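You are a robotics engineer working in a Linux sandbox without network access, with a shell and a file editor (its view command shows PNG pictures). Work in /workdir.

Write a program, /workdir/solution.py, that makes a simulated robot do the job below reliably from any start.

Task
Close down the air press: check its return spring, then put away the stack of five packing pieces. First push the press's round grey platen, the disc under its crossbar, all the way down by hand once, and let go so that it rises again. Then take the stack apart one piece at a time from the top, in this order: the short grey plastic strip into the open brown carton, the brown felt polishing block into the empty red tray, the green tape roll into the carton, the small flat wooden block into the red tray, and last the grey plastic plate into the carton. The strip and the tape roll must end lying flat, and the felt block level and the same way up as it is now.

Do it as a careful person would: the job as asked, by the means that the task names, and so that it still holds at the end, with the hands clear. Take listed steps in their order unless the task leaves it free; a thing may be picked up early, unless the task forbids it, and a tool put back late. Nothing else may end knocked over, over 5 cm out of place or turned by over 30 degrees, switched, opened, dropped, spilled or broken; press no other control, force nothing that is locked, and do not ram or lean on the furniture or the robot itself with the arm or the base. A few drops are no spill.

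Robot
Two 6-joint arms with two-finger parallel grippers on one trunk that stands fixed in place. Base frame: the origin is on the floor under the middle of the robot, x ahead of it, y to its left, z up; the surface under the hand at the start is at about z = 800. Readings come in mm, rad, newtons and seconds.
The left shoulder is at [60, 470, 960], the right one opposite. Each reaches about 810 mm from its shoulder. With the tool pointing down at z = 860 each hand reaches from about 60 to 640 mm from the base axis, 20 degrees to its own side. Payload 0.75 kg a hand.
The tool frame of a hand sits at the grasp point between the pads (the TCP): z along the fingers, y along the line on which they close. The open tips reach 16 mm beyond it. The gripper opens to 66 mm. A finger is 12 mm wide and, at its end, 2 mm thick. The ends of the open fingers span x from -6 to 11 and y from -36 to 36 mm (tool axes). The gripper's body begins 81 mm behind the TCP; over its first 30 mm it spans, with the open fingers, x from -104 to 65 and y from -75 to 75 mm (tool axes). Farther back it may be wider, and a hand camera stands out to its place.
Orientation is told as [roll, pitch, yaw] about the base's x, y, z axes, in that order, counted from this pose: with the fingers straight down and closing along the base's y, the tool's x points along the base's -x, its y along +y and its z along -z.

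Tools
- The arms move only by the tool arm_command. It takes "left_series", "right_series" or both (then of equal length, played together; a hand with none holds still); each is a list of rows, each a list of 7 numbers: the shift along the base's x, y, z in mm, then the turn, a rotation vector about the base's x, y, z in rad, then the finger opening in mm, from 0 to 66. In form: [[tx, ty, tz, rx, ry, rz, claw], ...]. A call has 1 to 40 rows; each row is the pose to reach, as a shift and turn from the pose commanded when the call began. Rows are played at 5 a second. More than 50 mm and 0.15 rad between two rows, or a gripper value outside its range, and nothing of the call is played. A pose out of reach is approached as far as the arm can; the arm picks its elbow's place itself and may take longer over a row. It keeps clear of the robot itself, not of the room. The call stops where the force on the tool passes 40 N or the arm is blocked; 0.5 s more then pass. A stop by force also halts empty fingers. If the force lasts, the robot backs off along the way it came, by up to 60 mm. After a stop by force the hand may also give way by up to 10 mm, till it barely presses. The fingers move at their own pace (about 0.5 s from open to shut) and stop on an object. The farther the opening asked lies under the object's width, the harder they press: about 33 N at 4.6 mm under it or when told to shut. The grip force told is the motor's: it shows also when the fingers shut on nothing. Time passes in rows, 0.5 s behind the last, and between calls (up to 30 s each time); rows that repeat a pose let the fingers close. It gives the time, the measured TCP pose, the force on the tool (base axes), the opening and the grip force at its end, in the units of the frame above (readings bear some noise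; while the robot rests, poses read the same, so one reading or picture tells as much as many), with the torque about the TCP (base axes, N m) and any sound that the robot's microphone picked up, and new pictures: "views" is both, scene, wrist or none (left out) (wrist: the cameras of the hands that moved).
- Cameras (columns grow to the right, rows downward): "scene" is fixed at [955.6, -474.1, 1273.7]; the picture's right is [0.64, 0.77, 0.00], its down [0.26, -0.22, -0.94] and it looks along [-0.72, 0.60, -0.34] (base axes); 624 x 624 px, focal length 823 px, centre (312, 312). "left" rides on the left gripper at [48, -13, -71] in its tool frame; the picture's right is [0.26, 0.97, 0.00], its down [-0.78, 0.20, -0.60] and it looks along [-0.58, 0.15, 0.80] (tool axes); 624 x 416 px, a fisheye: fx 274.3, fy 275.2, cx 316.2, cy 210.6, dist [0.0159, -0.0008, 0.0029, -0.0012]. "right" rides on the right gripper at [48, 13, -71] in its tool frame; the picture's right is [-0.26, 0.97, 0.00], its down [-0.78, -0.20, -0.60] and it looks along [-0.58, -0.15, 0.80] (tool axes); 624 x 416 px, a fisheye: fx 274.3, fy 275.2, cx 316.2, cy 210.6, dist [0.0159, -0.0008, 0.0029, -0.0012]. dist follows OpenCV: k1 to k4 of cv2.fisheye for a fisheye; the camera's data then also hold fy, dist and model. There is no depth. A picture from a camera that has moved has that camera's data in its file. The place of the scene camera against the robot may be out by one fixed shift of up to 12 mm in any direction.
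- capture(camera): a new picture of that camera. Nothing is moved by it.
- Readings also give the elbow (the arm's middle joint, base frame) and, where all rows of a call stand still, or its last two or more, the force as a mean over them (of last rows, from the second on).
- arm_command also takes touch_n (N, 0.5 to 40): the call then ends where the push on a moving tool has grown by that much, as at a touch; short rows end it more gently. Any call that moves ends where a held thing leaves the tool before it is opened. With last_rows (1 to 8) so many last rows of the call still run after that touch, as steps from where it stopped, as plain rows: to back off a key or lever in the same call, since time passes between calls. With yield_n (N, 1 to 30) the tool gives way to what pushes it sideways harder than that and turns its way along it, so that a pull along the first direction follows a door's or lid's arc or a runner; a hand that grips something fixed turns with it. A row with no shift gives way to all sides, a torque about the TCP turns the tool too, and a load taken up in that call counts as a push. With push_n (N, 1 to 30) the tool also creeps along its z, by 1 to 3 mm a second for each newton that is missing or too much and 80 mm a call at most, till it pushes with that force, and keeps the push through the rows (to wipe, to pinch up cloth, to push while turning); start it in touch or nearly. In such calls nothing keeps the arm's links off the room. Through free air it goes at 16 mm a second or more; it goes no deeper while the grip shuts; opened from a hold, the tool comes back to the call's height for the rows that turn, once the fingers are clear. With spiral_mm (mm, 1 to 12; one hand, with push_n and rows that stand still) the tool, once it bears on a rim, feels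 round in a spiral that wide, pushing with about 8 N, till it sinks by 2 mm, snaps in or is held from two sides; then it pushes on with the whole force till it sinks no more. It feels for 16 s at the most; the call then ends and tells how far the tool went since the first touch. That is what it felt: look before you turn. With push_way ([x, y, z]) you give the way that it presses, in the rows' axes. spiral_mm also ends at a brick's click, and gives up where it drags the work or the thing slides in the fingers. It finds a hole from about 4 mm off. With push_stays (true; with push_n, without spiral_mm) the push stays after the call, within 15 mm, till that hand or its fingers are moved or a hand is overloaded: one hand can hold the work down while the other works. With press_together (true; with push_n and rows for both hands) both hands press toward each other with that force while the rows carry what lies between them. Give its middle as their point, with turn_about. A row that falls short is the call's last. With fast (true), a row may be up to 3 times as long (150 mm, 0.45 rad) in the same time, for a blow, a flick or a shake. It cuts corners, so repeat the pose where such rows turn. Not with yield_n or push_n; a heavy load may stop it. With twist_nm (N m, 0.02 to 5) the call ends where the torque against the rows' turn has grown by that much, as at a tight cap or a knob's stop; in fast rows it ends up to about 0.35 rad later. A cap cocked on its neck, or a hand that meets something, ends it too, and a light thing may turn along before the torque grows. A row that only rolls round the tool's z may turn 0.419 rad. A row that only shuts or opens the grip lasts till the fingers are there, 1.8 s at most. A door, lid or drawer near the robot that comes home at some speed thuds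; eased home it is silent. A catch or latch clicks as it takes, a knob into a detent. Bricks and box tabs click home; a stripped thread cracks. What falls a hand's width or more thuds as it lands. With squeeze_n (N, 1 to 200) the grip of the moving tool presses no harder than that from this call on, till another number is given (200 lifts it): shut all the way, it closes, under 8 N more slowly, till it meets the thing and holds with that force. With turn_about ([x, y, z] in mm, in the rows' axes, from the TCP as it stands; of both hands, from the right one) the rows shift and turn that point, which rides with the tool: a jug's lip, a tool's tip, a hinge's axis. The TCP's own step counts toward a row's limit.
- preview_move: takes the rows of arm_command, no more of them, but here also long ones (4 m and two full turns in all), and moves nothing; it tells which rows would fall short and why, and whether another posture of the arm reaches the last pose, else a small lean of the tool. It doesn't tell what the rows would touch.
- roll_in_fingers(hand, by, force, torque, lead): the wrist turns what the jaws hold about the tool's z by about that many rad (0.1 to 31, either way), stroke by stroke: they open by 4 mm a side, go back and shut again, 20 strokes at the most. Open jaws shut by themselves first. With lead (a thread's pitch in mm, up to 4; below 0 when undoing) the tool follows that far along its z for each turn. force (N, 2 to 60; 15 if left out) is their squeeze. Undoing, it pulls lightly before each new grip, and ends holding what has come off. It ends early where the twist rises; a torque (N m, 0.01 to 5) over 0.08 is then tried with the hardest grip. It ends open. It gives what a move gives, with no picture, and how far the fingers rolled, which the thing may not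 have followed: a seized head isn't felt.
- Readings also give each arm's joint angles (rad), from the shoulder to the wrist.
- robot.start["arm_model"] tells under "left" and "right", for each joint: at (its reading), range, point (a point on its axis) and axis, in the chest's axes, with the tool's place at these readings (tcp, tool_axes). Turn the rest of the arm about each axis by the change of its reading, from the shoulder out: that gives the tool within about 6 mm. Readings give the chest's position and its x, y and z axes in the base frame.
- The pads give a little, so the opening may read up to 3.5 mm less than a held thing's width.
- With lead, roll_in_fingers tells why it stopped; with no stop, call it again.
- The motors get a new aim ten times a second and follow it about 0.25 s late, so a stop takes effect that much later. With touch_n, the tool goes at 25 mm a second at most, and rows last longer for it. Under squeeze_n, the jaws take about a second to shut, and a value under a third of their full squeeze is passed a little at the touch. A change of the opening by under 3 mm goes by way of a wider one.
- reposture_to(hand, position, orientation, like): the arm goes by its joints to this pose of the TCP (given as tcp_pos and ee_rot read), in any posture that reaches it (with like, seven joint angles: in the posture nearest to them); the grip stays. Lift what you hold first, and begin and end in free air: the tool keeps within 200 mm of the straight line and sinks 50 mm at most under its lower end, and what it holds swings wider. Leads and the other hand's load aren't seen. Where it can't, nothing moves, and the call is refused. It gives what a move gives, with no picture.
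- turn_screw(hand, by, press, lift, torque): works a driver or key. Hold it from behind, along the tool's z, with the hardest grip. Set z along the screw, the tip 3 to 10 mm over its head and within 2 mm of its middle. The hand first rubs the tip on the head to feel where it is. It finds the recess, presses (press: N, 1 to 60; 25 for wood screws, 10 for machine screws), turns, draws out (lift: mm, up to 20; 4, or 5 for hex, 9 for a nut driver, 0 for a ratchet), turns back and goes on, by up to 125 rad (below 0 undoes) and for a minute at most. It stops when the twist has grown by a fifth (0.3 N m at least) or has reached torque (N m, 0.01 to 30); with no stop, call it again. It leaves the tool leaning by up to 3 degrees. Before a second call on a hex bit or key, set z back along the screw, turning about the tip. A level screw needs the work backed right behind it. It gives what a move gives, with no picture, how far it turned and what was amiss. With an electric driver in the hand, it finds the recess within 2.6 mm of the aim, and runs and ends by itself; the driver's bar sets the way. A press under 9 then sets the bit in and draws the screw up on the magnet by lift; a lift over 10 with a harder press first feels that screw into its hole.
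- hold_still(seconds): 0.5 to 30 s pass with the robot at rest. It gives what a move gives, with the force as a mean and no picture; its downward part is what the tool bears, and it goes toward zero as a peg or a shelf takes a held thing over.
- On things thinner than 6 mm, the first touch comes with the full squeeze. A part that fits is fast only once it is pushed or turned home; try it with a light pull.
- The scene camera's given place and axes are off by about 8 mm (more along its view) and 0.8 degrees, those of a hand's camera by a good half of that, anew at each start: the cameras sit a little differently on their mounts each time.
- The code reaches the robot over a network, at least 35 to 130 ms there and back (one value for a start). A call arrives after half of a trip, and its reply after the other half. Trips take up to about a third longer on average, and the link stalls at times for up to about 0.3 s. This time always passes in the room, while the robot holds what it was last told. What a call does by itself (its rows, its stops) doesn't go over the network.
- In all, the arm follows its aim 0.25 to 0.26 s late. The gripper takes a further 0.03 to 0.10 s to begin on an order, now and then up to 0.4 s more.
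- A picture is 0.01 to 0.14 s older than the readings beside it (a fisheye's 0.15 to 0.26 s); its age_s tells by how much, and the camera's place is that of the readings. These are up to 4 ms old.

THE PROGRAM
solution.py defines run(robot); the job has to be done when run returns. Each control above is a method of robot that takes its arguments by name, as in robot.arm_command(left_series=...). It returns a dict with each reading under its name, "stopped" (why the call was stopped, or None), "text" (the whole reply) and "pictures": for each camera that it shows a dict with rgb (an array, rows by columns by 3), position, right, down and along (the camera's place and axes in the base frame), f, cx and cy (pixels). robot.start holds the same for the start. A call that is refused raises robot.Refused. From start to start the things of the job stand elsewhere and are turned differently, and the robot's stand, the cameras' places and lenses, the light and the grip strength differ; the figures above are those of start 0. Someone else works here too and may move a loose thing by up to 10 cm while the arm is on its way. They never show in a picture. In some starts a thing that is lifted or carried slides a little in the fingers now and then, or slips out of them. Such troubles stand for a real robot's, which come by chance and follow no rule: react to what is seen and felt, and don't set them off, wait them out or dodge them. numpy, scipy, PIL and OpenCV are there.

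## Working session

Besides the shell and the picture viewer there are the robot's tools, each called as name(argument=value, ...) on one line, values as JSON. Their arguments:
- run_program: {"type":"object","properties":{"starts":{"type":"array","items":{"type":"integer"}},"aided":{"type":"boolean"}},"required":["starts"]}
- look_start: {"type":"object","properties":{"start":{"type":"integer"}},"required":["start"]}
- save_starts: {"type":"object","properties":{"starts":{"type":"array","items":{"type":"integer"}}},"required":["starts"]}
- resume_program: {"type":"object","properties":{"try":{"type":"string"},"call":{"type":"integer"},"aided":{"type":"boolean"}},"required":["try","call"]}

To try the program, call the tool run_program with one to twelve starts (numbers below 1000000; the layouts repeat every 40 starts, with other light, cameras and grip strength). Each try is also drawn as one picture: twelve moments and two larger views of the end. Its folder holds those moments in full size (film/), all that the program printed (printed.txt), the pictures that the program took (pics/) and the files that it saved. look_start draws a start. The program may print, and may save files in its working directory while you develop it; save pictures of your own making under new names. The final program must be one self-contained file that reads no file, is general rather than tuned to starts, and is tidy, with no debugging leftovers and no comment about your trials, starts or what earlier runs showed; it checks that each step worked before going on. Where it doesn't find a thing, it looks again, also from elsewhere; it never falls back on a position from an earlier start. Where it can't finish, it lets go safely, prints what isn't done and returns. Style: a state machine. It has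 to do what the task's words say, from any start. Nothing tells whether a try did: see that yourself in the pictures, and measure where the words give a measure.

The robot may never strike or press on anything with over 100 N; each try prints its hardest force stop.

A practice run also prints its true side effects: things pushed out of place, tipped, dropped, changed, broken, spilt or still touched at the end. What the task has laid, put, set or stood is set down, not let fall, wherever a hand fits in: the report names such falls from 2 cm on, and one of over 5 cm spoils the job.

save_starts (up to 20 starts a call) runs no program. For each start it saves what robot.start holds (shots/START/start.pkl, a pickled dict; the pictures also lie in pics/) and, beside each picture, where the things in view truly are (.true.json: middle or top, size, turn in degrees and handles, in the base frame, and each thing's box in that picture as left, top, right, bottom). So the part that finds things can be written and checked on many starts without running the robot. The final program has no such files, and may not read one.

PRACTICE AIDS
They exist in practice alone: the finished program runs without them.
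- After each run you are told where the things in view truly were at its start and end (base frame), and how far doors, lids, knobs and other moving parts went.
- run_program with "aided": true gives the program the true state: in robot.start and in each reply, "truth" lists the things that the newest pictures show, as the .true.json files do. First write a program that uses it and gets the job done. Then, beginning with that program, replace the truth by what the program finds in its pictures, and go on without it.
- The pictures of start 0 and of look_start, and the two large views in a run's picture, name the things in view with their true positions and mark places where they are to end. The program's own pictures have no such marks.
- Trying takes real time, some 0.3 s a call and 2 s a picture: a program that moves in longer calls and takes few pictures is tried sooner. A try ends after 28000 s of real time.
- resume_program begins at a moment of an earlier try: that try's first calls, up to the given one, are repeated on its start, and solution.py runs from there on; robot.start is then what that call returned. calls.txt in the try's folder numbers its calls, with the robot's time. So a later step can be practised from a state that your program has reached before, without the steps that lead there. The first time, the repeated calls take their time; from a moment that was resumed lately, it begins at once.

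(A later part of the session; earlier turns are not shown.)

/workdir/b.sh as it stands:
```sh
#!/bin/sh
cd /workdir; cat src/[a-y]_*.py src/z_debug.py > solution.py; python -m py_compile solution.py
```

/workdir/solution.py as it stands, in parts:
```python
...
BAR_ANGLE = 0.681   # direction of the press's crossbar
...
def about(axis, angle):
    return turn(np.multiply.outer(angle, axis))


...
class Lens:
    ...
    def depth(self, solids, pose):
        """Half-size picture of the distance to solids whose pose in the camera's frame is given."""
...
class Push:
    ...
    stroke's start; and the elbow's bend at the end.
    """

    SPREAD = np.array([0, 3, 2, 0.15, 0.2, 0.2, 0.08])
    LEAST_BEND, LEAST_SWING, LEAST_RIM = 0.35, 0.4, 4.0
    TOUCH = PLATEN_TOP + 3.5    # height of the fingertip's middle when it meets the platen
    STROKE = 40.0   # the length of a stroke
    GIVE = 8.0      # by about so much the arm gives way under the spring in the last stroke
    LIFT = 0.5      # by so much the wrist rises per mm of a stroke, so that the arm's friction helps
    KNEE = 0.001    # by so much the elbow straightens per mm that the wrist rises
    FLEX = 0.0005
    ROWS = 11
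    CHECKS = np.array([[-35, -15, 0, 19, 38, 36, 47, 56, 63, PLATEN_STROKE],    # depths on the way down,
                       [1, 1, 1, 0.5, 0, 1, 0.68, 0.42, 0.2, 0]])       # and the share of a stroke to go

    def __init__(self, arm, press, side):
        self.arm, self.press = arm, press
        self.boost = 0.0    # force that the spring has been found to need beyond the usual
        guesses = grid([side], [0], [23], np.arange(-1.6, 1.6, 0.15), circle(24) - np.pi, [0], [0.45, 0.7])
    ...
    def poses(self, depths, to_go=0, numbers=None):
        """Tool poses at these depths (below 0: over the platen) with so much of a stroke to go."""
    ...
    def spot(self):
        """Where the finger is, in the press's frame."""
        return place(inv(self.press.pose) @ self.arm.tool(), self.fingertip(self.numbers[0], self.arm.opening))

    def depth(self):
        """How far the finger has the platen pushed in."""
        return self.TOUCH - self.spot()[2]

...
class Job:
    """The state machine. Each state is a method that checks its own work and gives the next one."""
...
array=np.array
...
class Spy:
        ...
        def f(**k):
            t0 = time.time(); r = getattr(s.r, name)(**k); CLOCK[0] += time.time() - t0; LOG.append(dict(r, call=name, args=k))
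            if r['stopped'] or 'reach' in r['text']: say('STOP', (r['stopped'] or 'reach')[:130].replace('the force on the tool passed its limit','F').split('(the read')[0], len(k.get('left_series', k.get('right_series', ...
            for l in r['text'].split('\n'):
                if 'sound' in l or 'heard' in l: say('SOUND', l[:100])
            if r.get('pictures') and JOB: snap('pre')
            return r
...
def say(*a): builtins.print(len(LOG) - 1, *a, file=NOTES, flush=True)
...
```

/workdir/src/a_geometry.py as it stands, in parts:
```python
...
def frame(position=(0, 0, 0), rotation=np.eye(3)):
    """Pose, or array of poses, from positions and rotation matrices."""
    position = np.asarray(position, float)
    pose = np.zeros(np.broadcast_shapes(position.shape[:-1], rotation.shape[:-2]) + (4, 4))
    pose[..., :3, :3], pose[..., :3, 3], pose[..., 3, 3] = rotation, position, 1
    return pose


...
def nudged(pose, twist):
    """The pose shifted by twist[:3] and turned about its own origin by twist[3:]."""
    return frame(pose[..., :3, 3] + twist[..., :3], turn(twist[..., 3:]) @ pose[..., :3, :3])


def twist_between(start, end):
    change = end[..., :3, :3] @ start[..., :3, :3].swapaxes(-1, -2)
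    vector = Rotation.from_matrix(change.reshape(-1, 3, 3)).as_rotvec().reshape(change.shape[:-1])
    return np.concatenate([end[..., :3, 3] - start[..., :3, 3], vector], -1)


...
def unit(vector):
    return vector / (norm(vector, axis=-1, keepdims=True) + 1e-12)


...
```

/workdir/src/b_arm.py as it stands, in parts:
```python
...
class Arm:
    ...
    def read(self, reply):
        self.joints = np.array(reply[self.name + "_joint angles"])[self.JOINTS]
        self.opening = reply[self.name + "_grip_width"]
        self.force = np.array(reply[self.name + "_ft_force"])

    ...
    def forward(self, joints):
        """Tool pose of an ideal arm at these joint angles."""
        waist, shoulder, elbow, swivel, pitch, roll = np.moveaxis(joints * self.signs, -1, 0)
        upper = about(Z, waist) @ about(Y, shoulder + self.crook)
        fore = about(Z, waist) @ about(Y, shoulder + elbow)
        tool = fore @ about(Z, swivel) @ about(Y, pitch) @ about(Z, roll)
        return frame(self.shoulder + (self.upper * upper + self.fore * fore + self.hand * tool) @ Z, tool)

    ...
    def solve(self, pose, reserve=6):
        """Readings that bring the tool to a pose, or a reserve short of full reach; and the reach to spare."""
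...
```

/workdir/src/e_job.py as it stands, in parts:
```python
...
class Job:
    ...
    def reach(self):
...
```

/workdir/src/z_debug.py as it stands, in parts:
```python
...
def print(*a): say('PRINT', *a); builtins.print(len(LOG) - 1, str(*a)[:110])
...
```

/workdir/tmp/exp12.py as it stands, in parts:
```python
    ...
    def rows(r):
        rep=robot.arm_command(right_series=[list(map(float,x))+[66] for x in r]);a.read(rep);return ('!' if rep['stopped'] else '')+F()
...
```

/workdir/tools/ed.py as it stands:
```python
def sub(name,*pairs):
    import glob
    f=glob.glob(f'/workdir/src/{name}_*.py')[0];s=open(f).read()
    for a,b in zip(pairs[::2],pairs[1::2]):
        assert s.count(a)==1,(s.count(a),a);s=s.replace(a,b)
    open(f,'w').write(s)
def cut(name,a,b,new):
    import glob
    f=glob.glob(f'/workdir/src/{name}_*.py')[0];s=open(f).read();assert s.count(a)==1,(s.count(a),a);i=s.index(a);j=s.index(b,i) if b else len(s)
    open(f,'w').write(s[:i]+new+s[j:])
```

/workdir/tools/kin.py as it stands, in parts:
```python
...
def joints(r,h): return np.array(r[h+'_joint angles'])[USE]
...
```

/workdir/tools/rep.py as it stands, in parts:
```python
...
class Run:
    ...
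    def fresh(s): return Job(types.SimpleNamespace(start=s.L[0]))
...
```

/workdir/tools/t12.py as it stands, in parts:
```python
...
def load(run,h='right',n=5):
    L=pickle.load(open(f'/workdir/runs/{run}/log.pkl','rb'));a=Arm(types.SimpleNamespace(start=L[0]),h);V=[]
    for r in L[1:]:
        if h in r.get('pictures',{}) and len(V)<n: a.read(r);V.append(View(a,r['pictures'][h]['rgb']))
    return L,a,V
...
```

```bash
cd /workdir && cat > tmp/fb.py <<'E'
exec(open('/workdir/tools/rep.py').read().split("if __name__")[0])
np.set_printoptions(precision=1,suppress=True,linewidth=200)
h='right';R=Run('041_start15');a=R.fresh().arms[0];L=pickle.load(open(f'runs/{sys.argv[1]}/log.pkl','rb'))
P=None
for i,r in enumerate(L):
    q0=a.joints.copy();a.read(r)
    F=a.forward(a.joints+1e-5*np.eye(7,6,-1))@frame(-a.hand*Z);T=twist_between(F[0],F[1:])/1e-5@np.r_[a.force,0,0,0]/1e3
    if i and r['stopped']:
        P=a.forward(a.joints)
        if int(sys.argv[2])<=i<=int(sys.argv[3]): print(i,'X',r['stopped'][15:17],(a.joints-q0)[1:3]*1e3,T[1:3])
        continue
    if P is None: continue
    A0=a.solve(P,0)[0];rows=np.array(r['args'][h+'_series'])[:,:6];As=a.solve(nudged(P,rows),0)[0];P=nudged(P,rows[-1])
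    u=unit(a.reach(a.joints))
    if int(sys.argv[2])<=i<=int(sys.argv[3]): print(i,len(rows),'aim1',(As[0]-A0)[1:3]*1e3,'aim',(As[-1]-A0)[1:3]*1e3,'dq',(a.joints-q0)[1:3]*1e3,'q-aim',(a.joints-As[-1])[1:3]*1e3,'T',T[1:3],'Fu %.0f'%(u@a.force),'bend %.2f'%(a.joints[2]-a.crook))
E
python tmp/fb.py 045_start15 1 58
```

```text
4 X 9  [-12. -41.] [-1.5 -0.9]
5 6 aim1 [43.8 42.9] aim [84.6 77.9] dq [17. 86.] q-aim [-67.6   8.1] T [-9.6 -6.4] Fu 19 bend 0.57
6 12 aim1 [ 33.3 -32.9] aim [ 25.6 -43.4] dq [ -5. -52.] q-aim [-98.2  -0.5] T [-13.6  -7.5] Fu 10 bend 0.51
7 6 aim1 [-4.2 -7.9] aim [17.7 15.1] dq [59. 19.] q-aim [-56.9   3.4] T [-8.5 -5.1] Fu 11 bend 0.53
8 X 3  [-24.  17.] [-3.8 -1. ]
9 X 3  [-7. 16.] [-2.4 -0.7]
10 3 aim1 [32.1  4.6] aim [64.2  9.3] dq [-5. -7.] q-aim [-69.2 -16.3] T [-11.3  -6.2] Fu 8 bend 0.56
11 X 7  [-11. -16.] [-2.5 -2.1]
12 9 aim1 [ 18.  -13.5] aim [-52.4 -57.6] dq [ -5. -73.] q-aim [ 47.4 -15.4] T [3.7 2.3] Fu -7 bend 0.47
13 5 aim1 [-30.5  23.7] aim [-47.6   8.5] dq [-46.   7.] q-aim [ 49.  -16.9] T [4.6 1.9] Fu 5 bend 0.48
14 7 aim1 [25.3 12.2] aim [79.5 23.3] dq [25. 37.] q-aim [-5.5 -3.2] T [-2.1  0.5] Fu -20 bend 0.51
15 3 aim1 [-0.1 -3.3] aim [ 17.4 -34.7] dq [ 23. -39.] q-aim [ 0.2 -7.5] T [-2.4  1.2] Fu -34 bend 0.47
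16 3 aim1 [-6.  35.2] aim [33.  53.8] dq [-6. 42.] q-aim [-38.9 -19.3] T [-8.6 -5.3] Fu 13 bend 0.52
17 X 12 [-22. -54.] [-3.2 -2.9]
18 8 aim1 [31.4  7.1] aim [ 94.2 118.7] dq [35. 89.] q-aim [-59.2 -29.7] T [-13.6  -7.8] Fu 13 bend 0.55
19 12 aim1 [10.4  5.9] aim [ 11.9 -23.2] dq [ -7. -35.] q-aim [-78.1 -41.6] T [-13.6  -8.9] Fu 28 bend 0.52
20 13 aim1 [-26.  -19.3] aim [-119.7  -97.5] dq [ 12. -96.] q-aim [ 53.6 -40.1] T [3.6 0.9] Fu 14 bend 0.42
21 4 aim1 [-41.6  21.7] aim [-46.7   6.6] dq [-37.   0.] q-aim [ 63.3 -46.7] T [3.8 1.8] Fu 2 bend 0.42
22 7 aim1 [0.3 5.5] aim [50.7 60.7] dq [-7. 84.] q-aim [  5.6 -23.4] T [-2.  -1.9] Fu 11 bend 0.50
23 3 aim1 [11.6 -9.2] aim [50.8  8.6] dq [9. 5.] q-aim [-36.2 -27. ] T [-9.7 -6. ] Fu 16 bend 0.51
24 12 aim1 [ 28.  -26.7] aim [ 31.3 -30.5] dq [  2. -61.] q-aim [-65.5 -57.5] T [-15.3  -6.9] Fu -10 bend 0.45
25 7 aim1 [-24.6  13.1] aim [14.3 75.2] dq [35. 94.] q-aim [-44.8 -38.7] T [-11.2  -6.5] Fu 12 bend 0.54
26 X 3  [-11.  11.] [-0.3 -1.8]
27 3 aim1 [33.7  8.1] aim [67.3 16.2] dq [-3.  7.] q-aim [-70.3  -9.2] T [-10.4  -7.2] Fu 25 bend 0.56
28 12 aim1 [ 29.4 -14.4] aim [ 35.2 -21.5] dq [ -7. -23.] q-aim [-112.5  -10.7] T [-17.6 -10.5] Fu 23 bend 0.54
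29 13 aim1 [-26.8 -34.5] aim [-132.5 -139.7] dq [  26. -169.] q-aim [ 46.  -40.1] T [2.7 2.1] Fu -13 bend 0.37
30 6 aim1 [ 0.  -0.1] aim [-50.8 104. ] dq [-51. 106.] q-aim [ 45.7 -38.1] T [ 4.5 -0.4] Fu 36 bend 0.47
31 3 aim1 [39.6 13.8] aim [81.7 26.3] dq [-5. 35.] q-aim [-41.  -29.3] T [-9.2 -6.3] Fu 23 bend 0.51
32 X 12 [ -5. -21.] [-1.4 -2.4]
33 8 aim1 [29.8  9.5] aim [96.8 53.3] dq [29. 46.] q-aim [-67.8  -7.3] T [-11.1  -7.5] Fu 25 bend 0.53
34 X 11 [-7. -2.] [-3.  -2.2]
35 6 aim1 [36.1  2.4] aim [84.8 17.8] dq [25.  0.] q-aim [-59.8 -17.8] T [-9.8 -5.3] Fu 6 bend 0.53
36 X 3  [-9.  2.] [-1.9 -2.6]
37 4 aim1 [31.   4.2] aim [67.5 13.4] dq [-2.  3.] q-aim [-69.5 -10.4] T [-11.   -7.1] Fu 20 bend 0.54
38 12 aim1 [22.9 -9.3] aim [36.3 -1.9] dq [  0. -16.] q-aim [-105.8  -24.6] T [-16.4  -8.6] Fu 6 bend 0.52
39 13 aim1 [-33.6 -20.9] aim [-160.3 -102.9] dq [-19. -73.] q-aim [35.5  5.4] T [3.7 2.1] Fu -4 bend 0.45
40 5 aim1 [-31.5  24.6] aim [-48.2   9.5] dq [-36. -19.] q-aim [ 47.7 -23.2] T [3.8 1.1] Fu 13 bend 0.43
41 10 aim1 [33.8 -0.6] aim [ 71.3 144.1] dq [ 17. 150.] q-aim [ -6.5 -17.2] T [-1.9 -1.5] Fu 6 bend 0.58
42 3 aim1 [ 0. -0.] aim [1.9 1.8] dq [ 0. 10.] q-aim [-8.5 -9. ] T [-1.1 -1.1] Fu 6 bend 0.59
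43 3 aim1 [7.8 9.2] aim [49.4 20. ] dq [ 2. 20.] q-aim [-55.9  -9. ] T [-10.2  -6.2] Fu 13 bend 0.61
44 12 aim1 [ 29.4 -40.9] aim [  37.9 -104.2] dq [   0. -107.] q-aim [-93.8 -11.9] T [-13.5  -7.2] Fu 7 bend 0.50
45 7 aim1 [-9.1  0.4] aim [41.5 80.3] dq [59. 91.] q-aim [-76.3  -1.2] T [-13.4  -6. ] Fu -8 bend 0.59
46 12 aim1 [8.  9.4] aim [ 16.9 -54.8] dq [-21. -63.] q-aim [-114.2   -9.4] T [-18.1  -8.9] Fu -0 bend 0.53
47 13 aim1 [-32.1 -21.7] aim [-162.9  -16. ] dq [-14.  -3.] q-aim [34.7  3.6] T [4.  2.2] Fu -4 bend 0.53
48 5 aim1 [-45.   46.4] aim [-64.2  42.3] dq [-54.  21.] q-aim [ 44.9 -17.7] T [4.2 2.5] Fu -5 bend 0.55
49 6 aim1 [33.7 -8.7] aim [106.5 -57.3] dq [ 51. -30.] q-aim [-10.7   9.5] T [-2.3  1.3] Fu -32 bend 0.52
50 3 aim1 [ 6.3 11. ] aim [47.6 26.4] dq [ 5. 16.] q-aim [-53.3  -0.9] T [-8.9 -6. ] Fu 21 bend 0.53
51 X 12 [-14. -49.] [-2.1 -3. ]
52 8 aim1 [30.6 14.5] aim [117.8  80. ] dq [40. 85.] q-aim [-77.8   5. ] T [-11.1  -7.4] Fu 22 bend 0.57
53 12 aim1 [ 28.3 -27.3] aim [ 20.8 -37.9] dq [-12. -43.] q-aim [-110.6   -0.1] T [-16.   -9.4] Fu 19 bend 0.53
54 13 aim1 [-28.  -25.7] aim [-128. -101.] dq [  16. -100.] q-aim [33.4  0.9] T [3. 2.] Fu -8 bend 0.43
55 4 aim1 [-57.7  57.7] aim [-67.2  48.8] dq [-58.  28.] q-aim [ 42.6 -19.8] T [4.6 1. ] Fu 19 bend 0.46
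56 8 aim1 [32.7 -1.1] aim [87.2 22.8] dq [24. 51.] q-aim [-20.6   8.3] T [-2.1 -1.5] Fu 6 bend 0.51
57 3 aim1 [ 9.6 -1.2] aim [50.1 16.7] dq [14.  7.] q-aim [-56.7  -1.4] T [-10.1  -6.3] Fu 17 bend 0.51
58 12 aim1 [ 24.9 -29.2] aim [ 26.5 -58.7] dq [ -5. -58.] q-aim [-88.2  -0.7] T [-11.8  -6.7] Fu 12 bend 0.46
```

```bash
cd /workdir && cat > tmp/exp18.py <<'E'

def push_platen(job):
    a=job.arm;p=job.push
    def do(f,*x,**k):
        try: f(*x,**k);return True
        except Setback as e: return False
    def short(ok):
        u=unit(a.reach(a.joints));t=unit(np.cross(Z,u));o=p.spot()@about(Z,BAR_ANGLE)
        return '%.0f@%.0f F%.0f,%.0f'%(p.depth(),o[1],u@a.force,np.cross(u,t)@a.force)+'T'*('thud' in LOG[-1]['text']) if ok else 'X%s/%d'%((LOG[-1]['stopped'] or '')[15:17].strip(),len(LOG[-1]['args'][a.name+'_series']))
    for rep in range(4):
      for p.LIFT,p.FLEX,p.ROWS in ((.65,.002,11),(.5,.002,11),(.8,.003,11),(.65,.002,7),(.65,.003,16)):
        out=[];p.boost=0
        for i in range(4):
            if do(a.move,p.poses([-9],40)[0],8,within=2.5): break
        for k in range(5):
            ok=do(p.stroke);out.append(short(ok))
            if ok and p.depth()>64 or p.depth()>77 or norm(p.spot()[:2])>38: break
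        n0=len(LOG);ok=do(p.withdraw)
        say('R',p.LIFT,p.FLEX,p.ROWS,' | '.join(out),'W',sum(bool(l['stopped']) for l in LOG[n0:]))
        if not ok: return
Job.push_platen=push_platen
E
cat > tmp/e.py <<'E'
from ed import *
sub('d','LIFT = 0.5 ','LIFT = 0.65','KNEE = 0.001 ','KNEE = 0.0005','FLEX = 0.0005','FLEX = 0.002')
E
PYTHONPATH=tools python tmp/e.py; ./b.sh; cat tmp/exp18.py >> solution.py
```

```text
(no output)
```

run_program(starts=[83,92,99,94,95,89])

```text
start 83: the program ran to its end; ended at 196 s after 61 calls; force stops 16, the hardest at 46 N; side effects: none; picture: runs/046_start83/film.png
truly, at the start (base frame, mm): press platen middle [701.0, -93.0, 946.0], slid to -0.0 (shut 0.0, open 70.0); short grey plastic strip middle [410.0, -80.0, 882.0], turned -90.0 degrees; coaster carton middle [466.0, 76.0, 822.0], turned -171.0 degrees; felt polishing block middle [410.0, -80.0, 858.0], turned -90.0 degrees; red parts tray middle [349.0, -269.0, 816.0], turned 163.0 degrees; insulating tape middle [410.0, -80.0, 832.0], turned -90.0 degrees; wooden packing piece middle [410.0, -80.0, 819.0], turned -90.0 degrees; grey plastic plate middle [410.0, -80.0, 807.0], turned -90.0 degrees; clamp pad middle [577.0, -184.0, 830.0], slid to -0.0 (shut 0.0, open 30.0); clear acrylic offcut middle [494.0, -454.0, 755.0], turned -108.0 degrees; black suction head middle [703.0, -345.0, 885.0], turned -90.0 degrees; pine blank middle [622.0, 197.0, 834.0], turned -88.0 degrees; cork scrap middle [677.0, -439.0, 879.0], turned -90.0 degrees
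truly, at the end (base frame, mm): press platen middle [701.0, -93.0, 946.0], slid to -0.0 (shut 0.0, open 70.0); short grey plastic strip middle [410.0, -80.0, 882.0], turned -90.0 degrees; coaster carton middle [466.0, 76.0, 822.0], turned -171.0 degrees; felt polishing block middle [410.0, -80.0, 858.0], turned -90.0 degrees; red parts tray middle [349.0, -269.0, 816.0], turned 163.0 degrees; insulating tape middle [410.0, -80.0, 832.0], turned -90.0 degrees; wooden packing piece middle [410.0, -80.0, 819.0], turned -90.0 degrees; grey plastic plate middle [410.0, -80.0, 807.0], turned -90.0 degrees; clamp pad middle [577.0, -184.0, 830.0], slid to -0.0 (shut 0.0, open 30.0); grooved pine coaster middle [719.0, -214.0, 864.0], turned -90.0 degrees; pine blank middle [622.0, 197.0, 834.0], turned -88.0 degrees; pine blank middle [621.0, 197.0, 822.0], turned -88.0 degrees; pine blank middle [622.0, 197.0, 810.0], turned -90.0 degrees; blue glue dauber middle [740.0, 195.0, 826.0], turned -80.0 degrees; transfer pusher middle [731.0, -319.0, 873.0], slid to -0.0 (shut 0.0, open 122.0); black suction head middle [703.0, -345.0, 885.0], turned -90.0 degrees
truly, parts that move: press platen slides from 0 (shut) to 70 (open) mm: -0 at the start, -0 to 59.2 on the way, -0 at the end; clamp pad slides from 0 (shut) to 30 (open) mm: -0 at the start, -0 to -0 on the way, -0 at the end; fittings drawer slides from 0 (shut) to 340 (open) mm: 0 at the start, 0 to 0 on the way, 0 at the end; transfer pusher slides from 0 (shut) to 122 (open) mm: -0 at the start, -0 to -0 on the way, -0 at the end
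61 Not done: the platen is not pushed all the way down; the strip is not laid in the carton; the felt block is no

start 92: the program ran to its end; ended at 321 s after 131 calls; force stops 25, the hardest at 51 N; side effects: press ram is still touched; picture: runs/046_start92/film.png
truly, at the start (base frame, mm): press platen middle [701.0, -93.0, 946.0], slid to -0.0 (shut 0.0, open 70.0); short grey plastic strip middle [410.0, -80.0, 882.0], turned -90.0 degrees; coaster carton middle [431.0, 130.0, 822.0], turned 83.0 degrees; felt polishing block middle [410.0, -80.0, 858.0], turned -90.0 degrees; red parts tray middle [378.0, -245.0, 816.0], turned -113.0 degrees; insulating tape middle [410.0, -80.0, 832.0], turned -90.0 degrees; wooden packing piece middle [410.0, -80.0, 819.0], turned -90.0 degrees; grey plastic plate middle [410.0, -80.0, 807.0], turned -90.0 degrees; clamp pad middle [577.0, -184.0, 830.0], slid to -0.0 (shut 0.0, open 30.0)
truly, at the end (base frame, mm): press platen middle [701.0, -93.0, 946.0], slid to -0.0 (shut 0.0, open 70.0); short grey plastic strip middle [410.0, -80.0, 882.0], turned -90.0 degrees; coaster carton middle [431.0, 130.0, 822.0], turned 83.0 degrees; felt polishing block middle [410.0, -80.0, 858.0], turned -90.0 degrees; red parts tray middle [378.0, -245.0, 816.0], turned -113.0 degrees; insulating tape middle [410.0, -80.0, 832.0], turned -90.0 degrees; wooden packing piece middle [410.0, -80.0, 819.0], turned -90.0 degrees; grey plastic plate middle [410.0, -80.0, 807.0], turned -90.0 degrees; clamp pad middle [577.0, -184.0, 830.0], slid to -0.0 (shut 0.0, open 30.0); grooved pine coaster middle [719.0, -214.0, 864.0], turned -90.0 degrees; pine blank middle [622.0, 197.0, 834.0], turned -88.0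 degrees; pine blank middle [621.0, 197.0, 822.0], turned -88.0 degrees; pine blank middle [622.0, 197.0, 810.0], turned -90.0 degrees; blue glue dauber middle [740.0, 195.0, 826.0], turned -80.0 degrees; transfer pusher middle [731.0, -319.0, 873.0], slid to -0.0 (shut 0.0, open 122.0); black suction head middle [703.0, -345.0, 885.0], turned -90.0 degrees
truly, parts that move: press platen slides from 0 (shut) to 70 (open) mm: -0 at the start, -0 to 66.1 on the way, -0 at the end; clamp pad slides from 0 (shut) to 30 (open) mm: -0 at the start, -0 to -0 on the way, -0 at the end; fittings drawer slides from 0 (shut) to 340 (open) mm: 0 at the start, 0 to 0 on the way, 0 at the end; transfer pusher slides from 0 (shut) to 122 (open) mm: -0 at the start, -0 to -0 on the way, -0 at the end
131 Not done: the platen is not pushed all the way down; the strip is not laid in the carton; the felt block is no

start 99: the program ran to its end; ended at 179 s after 55 calls; force stops 7, the hardest at 40 N; side effects: press ram is still touched; picture: runs/046_start99/film.png
truly, at the start (base frame, mm): press platen middle [751.0, -193.0, 946.0], slid to -0.0 (shut 0.0, open 70.0); short grey plastic strip middle [460.0, -180.0, 882.0], turned -90.0 degrees; coaster carton middle [496.0, -3.0, 822.0], turned -35.0 degrees; felt polishing block middle [460.0, -180.0, 858.0], turned -90.0 degrees; red parts tray middle [377.0, -316.0, 816.0], turned -168.0 degrees; insulating tape middle [460.0, -180.0, 832.0], turned -90.0 degrees; wooden packing piece middle [460.0, -180.0, 819.0], turned -90.0 degrees; grey plastic plate middle [460.0, -180.0, 807.0], turned -90.0 degrees
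truly, at the end (base frame, mm): press platen middle [751.0, -193.0, 946.0], slid to -0.0 (shut 0.0, open 70.0); short grey plastic strip middle [460.0, -180.0, 882.0], turned -90.0 degrees; coaster carton middle [496.0, -3.0, 822.0], turned -35.0 degrees; felt polishing block middle [460.0, -180.0, 858.0], turned -90.0 degrees; red parts tray middle [377.0, -316.0, 816.0], turned -168.0 degrees; insulating tape middle [460.0, -180.0, 832.0], turned -90.0 degrees; wooden packing piece middle [460.0, -180.0, 819.0], turned -90.0 degrees; grey plastic plate middle [460.0, -180.0, 807.0], turned -90.0 degrees; clamp pad middle [627.0, -284.0, 830.0], slid to -0.0 (shut 0.0, open 30.0); grooved pine coaster middle [769.0, -314.0, 864.0], turned -90.0 degrees; pine blank middle [672.0, 97.0, 834.0], turned -88.0 degrees; pine blank middle [671.0, 97.0, 822.0], turned -88.0 degrees; blue glue dauber middle [790.0, 95.0, 826.0], turned -80.0 degrees; transfer pusher middle [781.0, -419.0, 873.0], slid to -0.0 (shut 0.0, open 122.0); black suction head middle [753.0, -445.0, 885.0], turned -90.0 degrees; blue parts box middle [670.0, 155.0, 822.0], turned -90.0 degrees
truly, parts that move: press platen slides from 0 (shut) to 70 (open) mm: -0 at the start, -0 to 65.6 on the way, -0 at the end; fittings drawer slides from 0 (shut) to 340 (open) mm: 0 at the start, 0 to 0 on the way, 0 at the end; clamp pad slides from 0 (shut) to 30 (open) mm: -0 at the start, -0 to -0 on the way, -0 at the end; tools drawer slides from 0 (shut) to 340 (open) mm: 0 at the start, 0 to 0 on the way, 0 at the end; transfer pusher slides from 0 (shut) to 122 (open) mm: -0 at the start, -0 to -0 on the way, -0 at the end; black vacuum lever turns from -25 (shut) to 25 (open) degrees: -25 at the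 start, -25 to -25 on the way, -25 at the end
55 Not done: the platen is not pushed all the way down; the strip is not laid in the carton; the felt block is no

start 94: the program ran to its end; ended at 576 s after 251 calls; force stops 25, the hardest at 40 N; side effects: none; picture: runs/046_start94/film.png
truly, at the start (base frame, mm): press platen middle [701.0, -143.0, 946.0], slid to -0.0 (shut 0.0, open 70.0); short grey plastic strip middle [410.0, -130.0, 882.0], turned -90.0 degrees; coaster carton middle [452.0, 58.0, 822.0], turned -109.0 degrees; felt polishing block middle [410.0, -130.0, 858.0], turned -90.0 degrees; red parts tray middle [392.0, -300.0, 816.0], turned -114.0 degrees; insulating tape middle [410.0, -130.0, 832.0], turned -90.0 degrees; wooden packing piece middle [410.0, -130.0, 819.0], turned -90.0 degrees; grey plastic plate middle [410.0, -130.0, 807.0], turned -90.0 degrees; clamp pad middle [577.0, -234.0, 830.0], slid to -0.0 (shut 0.0, open 30.0); pine blank middle [622.0, 147.0, 834.0], turned -88.0 degrees; pine blank middle [621.0, 147.0, 822.0], turned -88.0 degrees
truly, at the end (base frame, mm): press platen middle [701.0, -143.0, 946.0], slid to -0.0 (shut 0.0, open 70.0); short grey plastic strip middle [410.0, -130.0, 882.0], turned -90.0 degrees; coaster carton middle [452.0, 58.0, 822.0], turned -109.0 degrees; felt polishing block middle [410.0, -130.0, 858.0], turned -90.0 degrees; red parts tray middle [392.0, -300.0, 816.0], turned -114.0 degrees; insulating tape middle [410.0, -130.0, 832.0], turned -90.0 degrees; wooden packing piece middle [410.0, -130.0, 819.0], turned -90.0 degrees; grey plastic plate middle [410.0, -130.0, 807.0], turned -90.0 degrees; grooved pine coaster middle [719.0,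 -265.0, 864.0], turned -90.0 degrees; clamp pad middle [577.0, -234.0, 830.0], slid to -0.0 (shut 0.0, open 30.0); pine blank middle [622.0, 147.0, 834.0], turned -88.0 degrees; pine blank middle [621.0, 147.0, 822.0], turned -88.0 degrees; pine blank middle [622.0, 147.0, 810.0], turned -90.0 degrees; blue glue dauber middle [740.0, 145.0, 826.0], turned -80.0 degrees; transfer pusher middle [731.0, -369.0, 873.0], slid to -0.0 (shut 0.0, open 122.0); black suction head middle [703.0, -395.0, 885.0], turned -90.0 degrees
truly, parts that move: press platen slides from 0 (shut) to 70 (open) mm: -0 at the start, -0 to 70 on the way, -0 at the end; clamp pad slides from 0 (shut) to 30 (open) mm: -0 at the start, -0 to -0 on the way, -0 at the end; fittings drawer slides from 0 (shut) to 340 (open) mm: 0 at the start, 0 to 0 on the way, 0 at the end; transfer pusher slides from 0 (shut) to 122 (open) mm: -0 at the start, -0 to -0 on the way, -0 at the end
251 Not done: the platen is not pushed all the way down; the strip is not laid in the carton; the felt block is no

start 95: the program ran to its end; ended at 525 s after 220 calls; force stops 7, the hardest at 40 N; side effects: none; picture: runs/046_start95/film.png
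truly, at the start (base frame, mm): press platen middle [651.0, -93.0, 946.0], slid to -0.0 (shut 0.0, open 70.0); short grey plastic strip middle [360.0, -80.0, 882.0], turned -90.0 degrees; coaster carton middle [386.0, 65.0, 822.0], turned 135.0 degrees; felt polishing block middle [360.0, -80.0, 858.0], turned -90.0 degrees; red parts tray middle [329.0, -277.0, 816.0], turned 178.0 degrees; insulating tape middle [360.0, -80.0, 832.0], turned -90.0 degrees; wooden packing piece middle [360.0, -80.0, 819.0], turned -90.0 degrees; grey plastic plate middle [360.0, -80.0, 807.0], turned -90.0 degrees; clamp pad middle [527.0, -184.0, 830.0], slid to -0.0 (shut 0.0, open 30.0); pine blank middle [572.0, 197.0, 834.0], turned -88.0 degrees; pine blank middle [571.0, 197.0, 822.0], turned -88.0 degrees; fittings drawer middle [356.0, -7.0, 675.0], slid to 0.0 (shut 0.0, open 340.0); pine blank middle [572.0, 197.0, 810.0], turned -90.0 degrees
truly, at the end (base frame, mm): press platen middle [651.0, -93.0, 946.0], slid to -0.0 (shut 0.0, open 70.0); short grey plastic strip middle [360.0, -80.0, 882.0], turned -90.0 degrees; coaster carton middle [386.0, 65.0, 822.0], turned 135.0 degrees; felt polishing block middle [360.0, -80.0, 858.0], turned -90.0 degrees; red parts tray middle [329.0, -277.0, 816.0], turned 178.0 degrees; insulating tape middle [360.0, -80.0, 832.0], turned -90.0 degrees; wooden packing piece middle [360.0, -80.0, 819.0], turned -90.0 degrees; grey plastic plate middle [360.0, -80.0, 807.0], turned -90.0 degrees; grooved pine coaster middle [669.0, -214.0, 864.0], turned -90.0 degrees; clamp pad middle [527.0, -184.0, 830.0], slid to -0.0 (shut 0.0, open 30.0); pine blank middle [572.0, 197.0, 834.0], turned -88.0 degrees; pine blank middle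 [571.0, 197.0, 822.0], turned -88.0 degrees; pine blank middle [572.0, 197.0, 810.0], turned -90.0 degrees; blue glue dauber middle [690.0, 195.0, 826.0], turned -80.0 degrees; transfer pusher middle [681.0, -319.0, 873.0], slid to -0.0 (shut 0.0, open 122.0); black suction head middle [653.0, -345.0, 885.0], turned -90.0 degrees
truly, parts that move: press platen slides from 0 (shut) to 70 (open) mm: -0 at the start, -0 to 70 on the way, -0 at the end; clamp pad slides from 0 (shut) to 30 (open) mm: -0 at the start, -0 to -0 on the way, -0 at the end; fittings drawer slides from 0 (shut) to 340 (open) mm: 0 at the start, 0 to 0 on the way, 0 at the end; transfer pusher slides from 0 (shut) to 122 (open) mm: -0 at the start, -0 to -0 on the way, -0 at the end; mill door turns from 0 (shut) to 110 (open) degrees: 0 at the start, 0 to 0 on the way, 0 at the end; black vacuum lever turns from -25 (shut) to 25 (open) degrees: -25 at the start, -25 to -25 on the way, -25 at the end
220 Not done: the platen is not pushed all the way down; the strip is not laid in the carton; the felt block is no

start 89: the program ran to its end; ended at 505 s after 204 calls; force stops 4, the hardest at 40 N; side effects: none; picture: runs/046_start89/film.png
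truly, at the start (base frame, mm): press platen middle [651.0, -143.0, 946.0], slid to -0.0 (shut 0.0, open 70.0); short grey plastic strip middle [360.0, -130.0, 882.0], turned -90.0 degrees; coaster carton middle [349.0, 16.0, 822.0], turned -85.0 degrees; felt polishing block middle [360.0, -130.0, 858.0], turned -90.0 degrees; red parts tray middle [328.0, -265.0, 816.0], turned -174.0 degrees; insulating tape middle [360.0, -130.0, 832.0], turned -90.0 degrees; wooden packing piece middle [360.0, -130.0, 819.0], turned -90.0 degrees; grey plastic plate middle [360.0, -130.0, 807.0], turned -90.0 degrees; clamp pad middle [527.0, -234.0, 830.0], slid to -0.0 (shut 0.0, open 30.0); cork pad middle [565.0, 415.0, 811.0], turned -90.0 degrees; grooved pine coaster middle [555.0, 555.0, 806.0], turned -82.0 degrees; cork pad middle [566.0, 413.0, 808.0], turned -93.0 degrees; cork pad middle [565.0, 416.0, 805.0], turned -88.0 degrees; green cork tray middle [565.0, 415.0, 809.0], turned -90.0 degrees
truly, at the end (base frame, mm): press platen middle [651.0, -143.0, 946.0], slid to -0.0 (shut 0.0, open 70.0); short grey plastic strip middle [360.0, -130.0, 882.0], turned -90.0 degrees; coaster carton middle [349.0, 16.0, 822.0], turned -85.0 degrees; felt polishing block middle [360.0, -130.0, 858.0], turned -90.0 degrees; red parts tray middle [328.0, -265.0, 816.0], turned -174.0 degrees; insulating tape middle [360.0, -130.0, 832.0], turned -90.0 degrees; wooden packing piece middle [360.0, -130.0, 819.0], turned -90.0 degrees; grey plastic plate middle [360.0, -130.0, 807.0], turned -90.0 degrees; grooved pine coaster middle [669.0, -264.0, 864.0], turned -90.0 degrees; clamp pad middle [527.0, -234.0, 830.0], slid to -0.0 (shut 0.0, open 30.0); pine blank middle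 [572.0, 147.0, 834.0], turned -88.0 degrees; pine blank middle [571.0, 147.0, 822.0], turned -88.0 degrees; pine blank middle [572.0, 147.0, 810.0], turned -90.0 degrees; blue glue dauber middle [690.0, 145.0, 826.0], turned -80.0 degrees; thin grey plastic shim middle [898.0, -75.0, 857.0], turned -90.0 degrees; transfer pusher middle [681.0, -369.0, 873.0], slid to -0.0 (shut 0.0, open 122.0)
truly, parts that move: press platen slides from 0 (shut) to 70 (open) mm: -0 at the start, -0 to 70 on the way, -0 at the end; clamp pad slides from 0 (shut) to 30 (open) mm: -0 at the start, -0 to -0 on the way, -0 at the end; tools drawer slides from 0 (shut) to 340 (open) mm: 0 at the start, 0 to 0 on the way, 0 at the end; fittings drawer slides from 0 (shut) to 340 (open) mm: 0 at the start, 0 to 0 on the way, 0 at the end; transfer pusher slides from 0 (shut) to 122 (open) mm: -0 at the start, -0 to -0 on the way, -0 at the end
204 Not done: the platen is not pushed all the way down; the strip is not laid in the carton; the felt block is no
```

```bash
cd /workdir; for d in runs/046*; do echo $d $(grep ' push ' $d/notes.txt); grep ' R ' $d/notes.txt | cut -d' ' -f3- | sort -s -k1,3 | sed 's/0\.00//;s/ | /|/g'; done
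```

```text
runs/046_start83 28 push right -1.5 [ -1. 1.3 28.2 -27. 18.6 25.6 35.1]
0.5 2 11 31@33 F27,27|X3/12|X11/12|X10/12|X4/12 W 8
0.65 2 11 35@30 F5,25|X10/12|X8/12|X8/12|X12/12 W 0
runs/046_start89 29 push right 6.0 [ 1. 5.2 23.7 -32.9 -161. 11.7 60.8]
0.5 2 11 39@25 F25,22|69@25 F10,30T W 0
0.5 2 11 34@25 F-6,23|68@25 F-2,29T W 0
0.5 2 11 29@24 F-20,28|69@24 F-2,28T W 0
0.5 2 11 33@24 F-7,24|68@23 F5,27T W 0
0.65 2 11 41@25 F-5,21|70@25 F5,29T W 0
0.65 2 11 40@24 F2,21|69@24 F-6,28T W 0
0.65 2 11 38@23 F1,23|68@23 F-3,29T W 0
0.65 2 11 42@26 F-5,22|69@25 F-3,33T W 0
0.65 2 7 31@24 F-15,24|X3/8|68@24 F22,29T W 0
0.65 2 7 38@25 F20,22|69@24 F2,29T W 0
0.65 2 7 31@23 F-7,24|68@23 F17,28T W 0
0.65 2 7 35@22 F8,24|69@23 F10,27T W 0
0.65 3 16 30@24 F-13,27|64@24 F-14,29|X3/17|69@24 F-5,35T W 0
0.65 3 16 34@24 F3,25|69@25 F1,29T W 0
0.65 3 16 31@24 F-6,26|64@25 F-15,30|X3/17|69@24 F-17,33T W 0
0.65 3 16 32@23 F-11,25|68@24 F-14,28T W 0
0.8 3 11 36@23 F2,23|69@23 F12,27T W 0
0.8 3 11 37@23 F-7,22|68@23 F2,27T W 0
0.8 3 11 32@23 F-15,23|69@25 F-13,27T W 0
0.8 3 11 33@23 F-2,26|X3/12|69@24 F12,26T W 0
runs/046_start92 28 push right -3.1 [ -1. 3.3 28.4 -26.3 20.3 29.3 35. ]
0.5 2 11 36@30 F-26,26|X10/12|X9/12|X7/12|X4/12 W 0
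0.5 2 11 X12/12|65@32 F-7,27 W 0
0.65 2 11 43@31 F-11,22|X11/12|X4/6|X8/12|X8/12 W 0
0.65 2 11 X4/12|43@31 F-8,20|X3/7|X2/12|65@32 F-7,27 W 0
0.65 2 7 X8/8|X3/8|65@33 F-5,24 W 0
0.65 3 16 32@29 F-26,26|X5/17|X5/17|X17/17|X3/17 W 0
0.8 3 11 X12/12|X3/12|51@31 F-4,28|X3/12|X3/12 W 0
0.8 3 11 32@32 F-25,27|X12/12 W 2
runs/046_start94 28 push right 3.2 [ -1. -9.1 23.2 -29.6 16.6 16.1 50. ]
0.5 2 11 33@27 F-22,25|70@27 F17,31T W 0
0.5 2 11 29@25 F-25,27|X12/12|X4/12|X6/12|X5/12 W 0
0.5 2 11 33@24 F-17,25|X3/7|X12/12|X11/12|71@26 F12,30T W 0
0.5 2 11 35@27 F-13,26|X12/12|70@28 F1,31T W 0
0.65 2 11 32@27 F-10,24|71@27 F-3,29T W 0
0.65 2 11 38@26 F7,21|71@26 F1,28T W 0
0.65 2 11 39@26 F-16,25|71@25 F3,28T W 0
0.65 2 11 37@25 F-11,23|X10/12|70@26 F6,30 W 0
0.65 2 7 36@24 F-12,25|71@25 F-9,29T W 0
0.65 2 7 40@26 F-6,21|71@26 F-1,29T W 0
0.65 2 7 40@25 F-7,22|71@26 F9,28T W 0
0.65 2 7 36@25 F-18,25|69@25 F-20,29T W 0
0.65 3 16 34@26 F2,24|67@27 F-19,29 W 0
0.65 3 16 33@25 F-22,26|64@27 F-17,31 W 0
0.65 3 16 29@27 F-25,27|X3/17|X17/17|X8/17|X16/17 W 0
0.65 3 16 27@25 F-24,27|X13/17|X16/17|71@26 F-7,35T W 0
0.8 3 11 28@24 F-17,27|X12/12|X4/12|X10/12|X11/12 W 0
0.8 3 11 41@27 F8,21|X3/7|X3/12|57@26 F-22,28|X3/12 W 0
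0.8 3 11 29@25 F-25,26|X12/12|X7/12|X7/12|71@26 F-5,32T W 0
0.8 3 11 32@29 F-17,25|68@28 F-5,29T W 0
runs/046_start95 28 push right 3.3 [ -1. -7.5 24.5 -32.4 19.7 13.1 50. ]
0.5 2 11 41@26 F-11,21|70@26 F-11,31T W 0
0.5 2 11 31@26 F-17,25|X7/12|X7/12|69@26 F19,34T W 0
0.5 2 11 38@26 F12,22|X4/12|69@25 F2,29T W 0
0.5 2 11 38@24 F-5,23|70@24 F-17,29T W 0
0.65 2 11 39@25 F-11,21|X9/12|70@25 F-1,29T W 0
0.65 2 11 34@24 F-13,25|X3/12|70@26 F-3,32T W 0
0.65 2 11 41@27 F27,20|70@27 F-10,30T W 0
0.65 2 11 39@28 F9,23|69@28 F-1,29T W 0
0.65 2 7 36@25 F-11,22|70@26 F15,32T W 0
0.65 2 7 34@26 F1,25|70@27 F10,29T W 0
0.65 2 7 40@26 F-11,22|70@26 F9,29T W 0
0.65 2 7 36@26 F-10,22|69@26 F2,30T W 0
0.65 3 16 32@26 F-22,26|67@26 F-19,30T W 0
0.65 3 16 28@26 F-20,25|65@27 F9,29 W 0
0.65 3 16 27@26 F-23,27|64@26 F-24,31 W 0
0.65 3 16 31@26 F-23,27|66@26 F-18,30T W 0
0.8 3 11 35@27 F-21,25|70@28 F-9,30T W 0
0.8 3 11 39@25 F-4,24|70@25 F-3,28T W 0
0.8 3 11 37@26 F0,22|X12/12|69@27 F7,29 W 0
0.8 3 11 32@25 F-19,24|70@26 F-3,30T W 0
runs/046_start99 29 push right 0.8 [ -1. -4.7 27.2 -23.1 14.9 23.6 36.8]
0.5 2 11 X12/12 W 4
0.65 2 11 X12/12|X7/12|65@29 F4,25 W 0
```

```bash
cd /workdir && ls -t tmp/*.py exp* tools | head -80 | tr '\n' ' '; ls runs | tr '\n' ' '; ls; python - <<'E'
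import pickle,numpy as np
L=pickle.load(open('/workdir/runs/041_start15/log.pkl','rb'))
m=L[0]['arm_model']['right'];print(m['range'],m['at']);print(np.round(m['point'],1))
E
```

```text
tmp/e.py tmp/exp18.py tmp/fb.py tmp/_e.py tmp/exp17.py tmp/fa.py tmp/exp16.py tmp/exp15.py tmp/c.py tmp/exp14.py tmp/exp13.py tmp/exp12.py tmp/exp11.py tmp/chk.py tmp/exp6.py tmp/t90.6.py tmp/t90.85.py tmp/exp10.py tmp/exp9.py tmp/exp8.py tmp/exp7.py tmp/t9c.py tmp/t9b.py tmp/exp5.py tmp/exp2.py tmp/exp4.py tmp/exp3.py tmp/exp1.py  tools: t24.py t33.py t32.py t31.py t9.py t30.py t29.py t28.py t27.py t26.py t25.py mkres3.py t23.py t22.py t21.py t20.py mrep.py t19.py s.sh t16.py mkres.py t18.py t17.py rep.py t15.py t14.py t13.py t12.py mkres2.py fr2.py fr.py fitk.py t11.py t10.py t8.py t7.py t6.py t5.py t4.py ed.py t3.py t2.py t1.py dev.py lagdata.py fit_press2.py gripov.py carve.py fit_press.py fit_scene.py 003_start0 004_start20 005_start10 005_start4 006_start4 007_start3 007_start9 008_start3 009_start3 010_start9 011_start3 011_start9 012_start9 013_start9 014_start9 015_start1 015_start3 016_start1 017_start1 018_start1 019_start1 020_start1 020_start3 021_start1 022_start3 023_start3 024_start3 025_start3 026_start0 027_start1 027_start2 027_start3 027_start4 028_start4 029_start2 030_start2 031_start3 032_start3 033_start3 034_start3 035_start10 035_start11 035_start12 035_start13 035_start19 035_start2 035_start3 035_start5 035_start6 035_start7 035_start8 035_start9 036_start19 037_start2 038_start2 039_start0 040_start9 041_start14 041_start15 041_start28 041_start42 041_start43 041_start48 041_start52 041_start59 042_start15 043_start15 044_start43 045_start15 046_start83 046_start89 046_start92 046_start94 046_start95 046_start99 __pycache__
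b.sh
notes.txt
pics
runs
shots
solution.py
src
start0
tmp
tools
[[-3.05433, 3.05433], [-1.81514, 1.22173], [0.0, 0.0], [0.03491, 3.10669], [-3.05433, 3.05433], [-1.8326, 2.19911], [-3.05433, 3.05433]] [0.85923, -0.00175, 0.0, 1.41756, 0.0, 1.7373, 0.85661]
[[  60.  -470.   -48.1]
 [  60.  -470.     0. ]
 [  60.  -470.     0. ]
 [  98.5 -425.3  300.1]
 [ 227.6 -275.7  331. ]
 [ 292.1 -200.8  346.4]
 [ 291.3 -201.7  241.7]]ls: cannot access 'exp*': No such file or directory
```

```bash
cd /workdir && cat > tmp/fc.py <<'E'
exec(open('/workdir/tools/rep.py').read().split("if __name__")[0])
np.set_printoptions(precision=2,suppress=True,linewidth=200)
R=Run('041_start15');a=R.fresh().arms[0];print(a.upper,a.fore,a.hand,a.crook,a.shoulder)
D=[]
for f in sorted(glob.glob('runs/04*/log.pkl')):
    L=pickle.load(open(f,'rb'))
    for r in L[1:]:
        if 'right_series' in r['args']:
            a.read(r);P=a.forward(a.joints);u=unit(a.reach(a.joints))
            D.append([a.joints[2]-a.crook,u@a.force,*(P[:3,3]-r['right_tcp_pos']),u@(P[:3,3]-r['right_tcp_pos'])])
D=np.array(D)
for lo,hi in itertools.pairwise([0,.1,.15,.2,.25,.3,.35,.4,.5,.6,.8,1.1,1.5,3]):
    d=D[(D[:,0]>lo)&(D[:,0]<hi)]
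    if len(d): print(lo,len(d),np.percentile(d[:,1],[0,10,50,90,100]),d[:,2:].mean(0),d[:,2:].std(0))
E
python tmp/fc.py
```

```text
305.84366921680754 300.04149712998037 199.71301910491462 0.1958020457885017 [  60.1 -470.1  960. ]
0 1 [-26.89 -26.89 -26.89 -26.89 -26.89] [-0.46  0.48 -0.07  0.02] [0. 0. 0. 0.]
0.15 1 [17.1 17.1 17.1 17.1 17.1] [-0.15 -0.02  0.58  0.  ] [0. 0. 0. 0.]
0.2 2 [13.02 13.06 13.23 13.39 13.43] [-0.14  0.13  0.54  0.3 ] [0.02 0.1  0.2  0.17]
0.25 8 [-12.49  -8.51   7.29  22.83  27.21] [ 0.25 -0.31 -0.14 -0.13] [0.46 0.44 0.39 0.13]
0.3 22 [-26.23 -24.63  -4.71  20.83  27.54] [ 0.07 -0.09 -0.09 -0.02] [0.22 0.34 0.47 0.17]
0.35 97 [-36.11 -32.17  -7.38  18.35  34.59] [ 0.06 -0.12 -0.01 -0.04] [0.27 0.34 0.44 0.21]
0.4 330 [-35.14 -27.1    0.6   22.97  37.83] [ 0.08 -0.14  0.   -0.03] [0.27 0.4  0.49 0.22]
0.5 557 [-33.31 -26.94   5.69  23.61  36.73] [ 0.07 -0.15  0.02 -0.05] [0.28 0.36 0.47 0.21]
0.6 370 [-31.32 -25.89   4.38  24.1   34.39] [ 0.07 -0.06  0.03  0.01] [0.27 0.38 0.44 0.23]
0.8 265 [-26.53 -18.43   5.59  23.06  31.16] [ 0.07 -0.12  0.04 -0.03] [0.3  0.32 0.4  0.28]
1.1 274 [-24.93 -10.44   4.35  12.15  21.16] [ 0.07 -0.11  0.   -0.03] [0.29 0.28 0.36 0.29]
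1.5 311 [-16.24  -4.71   4.23  11.03  17.22] [ 0.05 -0.13 -0.02 -0.03] [0.28 0.24 0.28 0.3 ]
```

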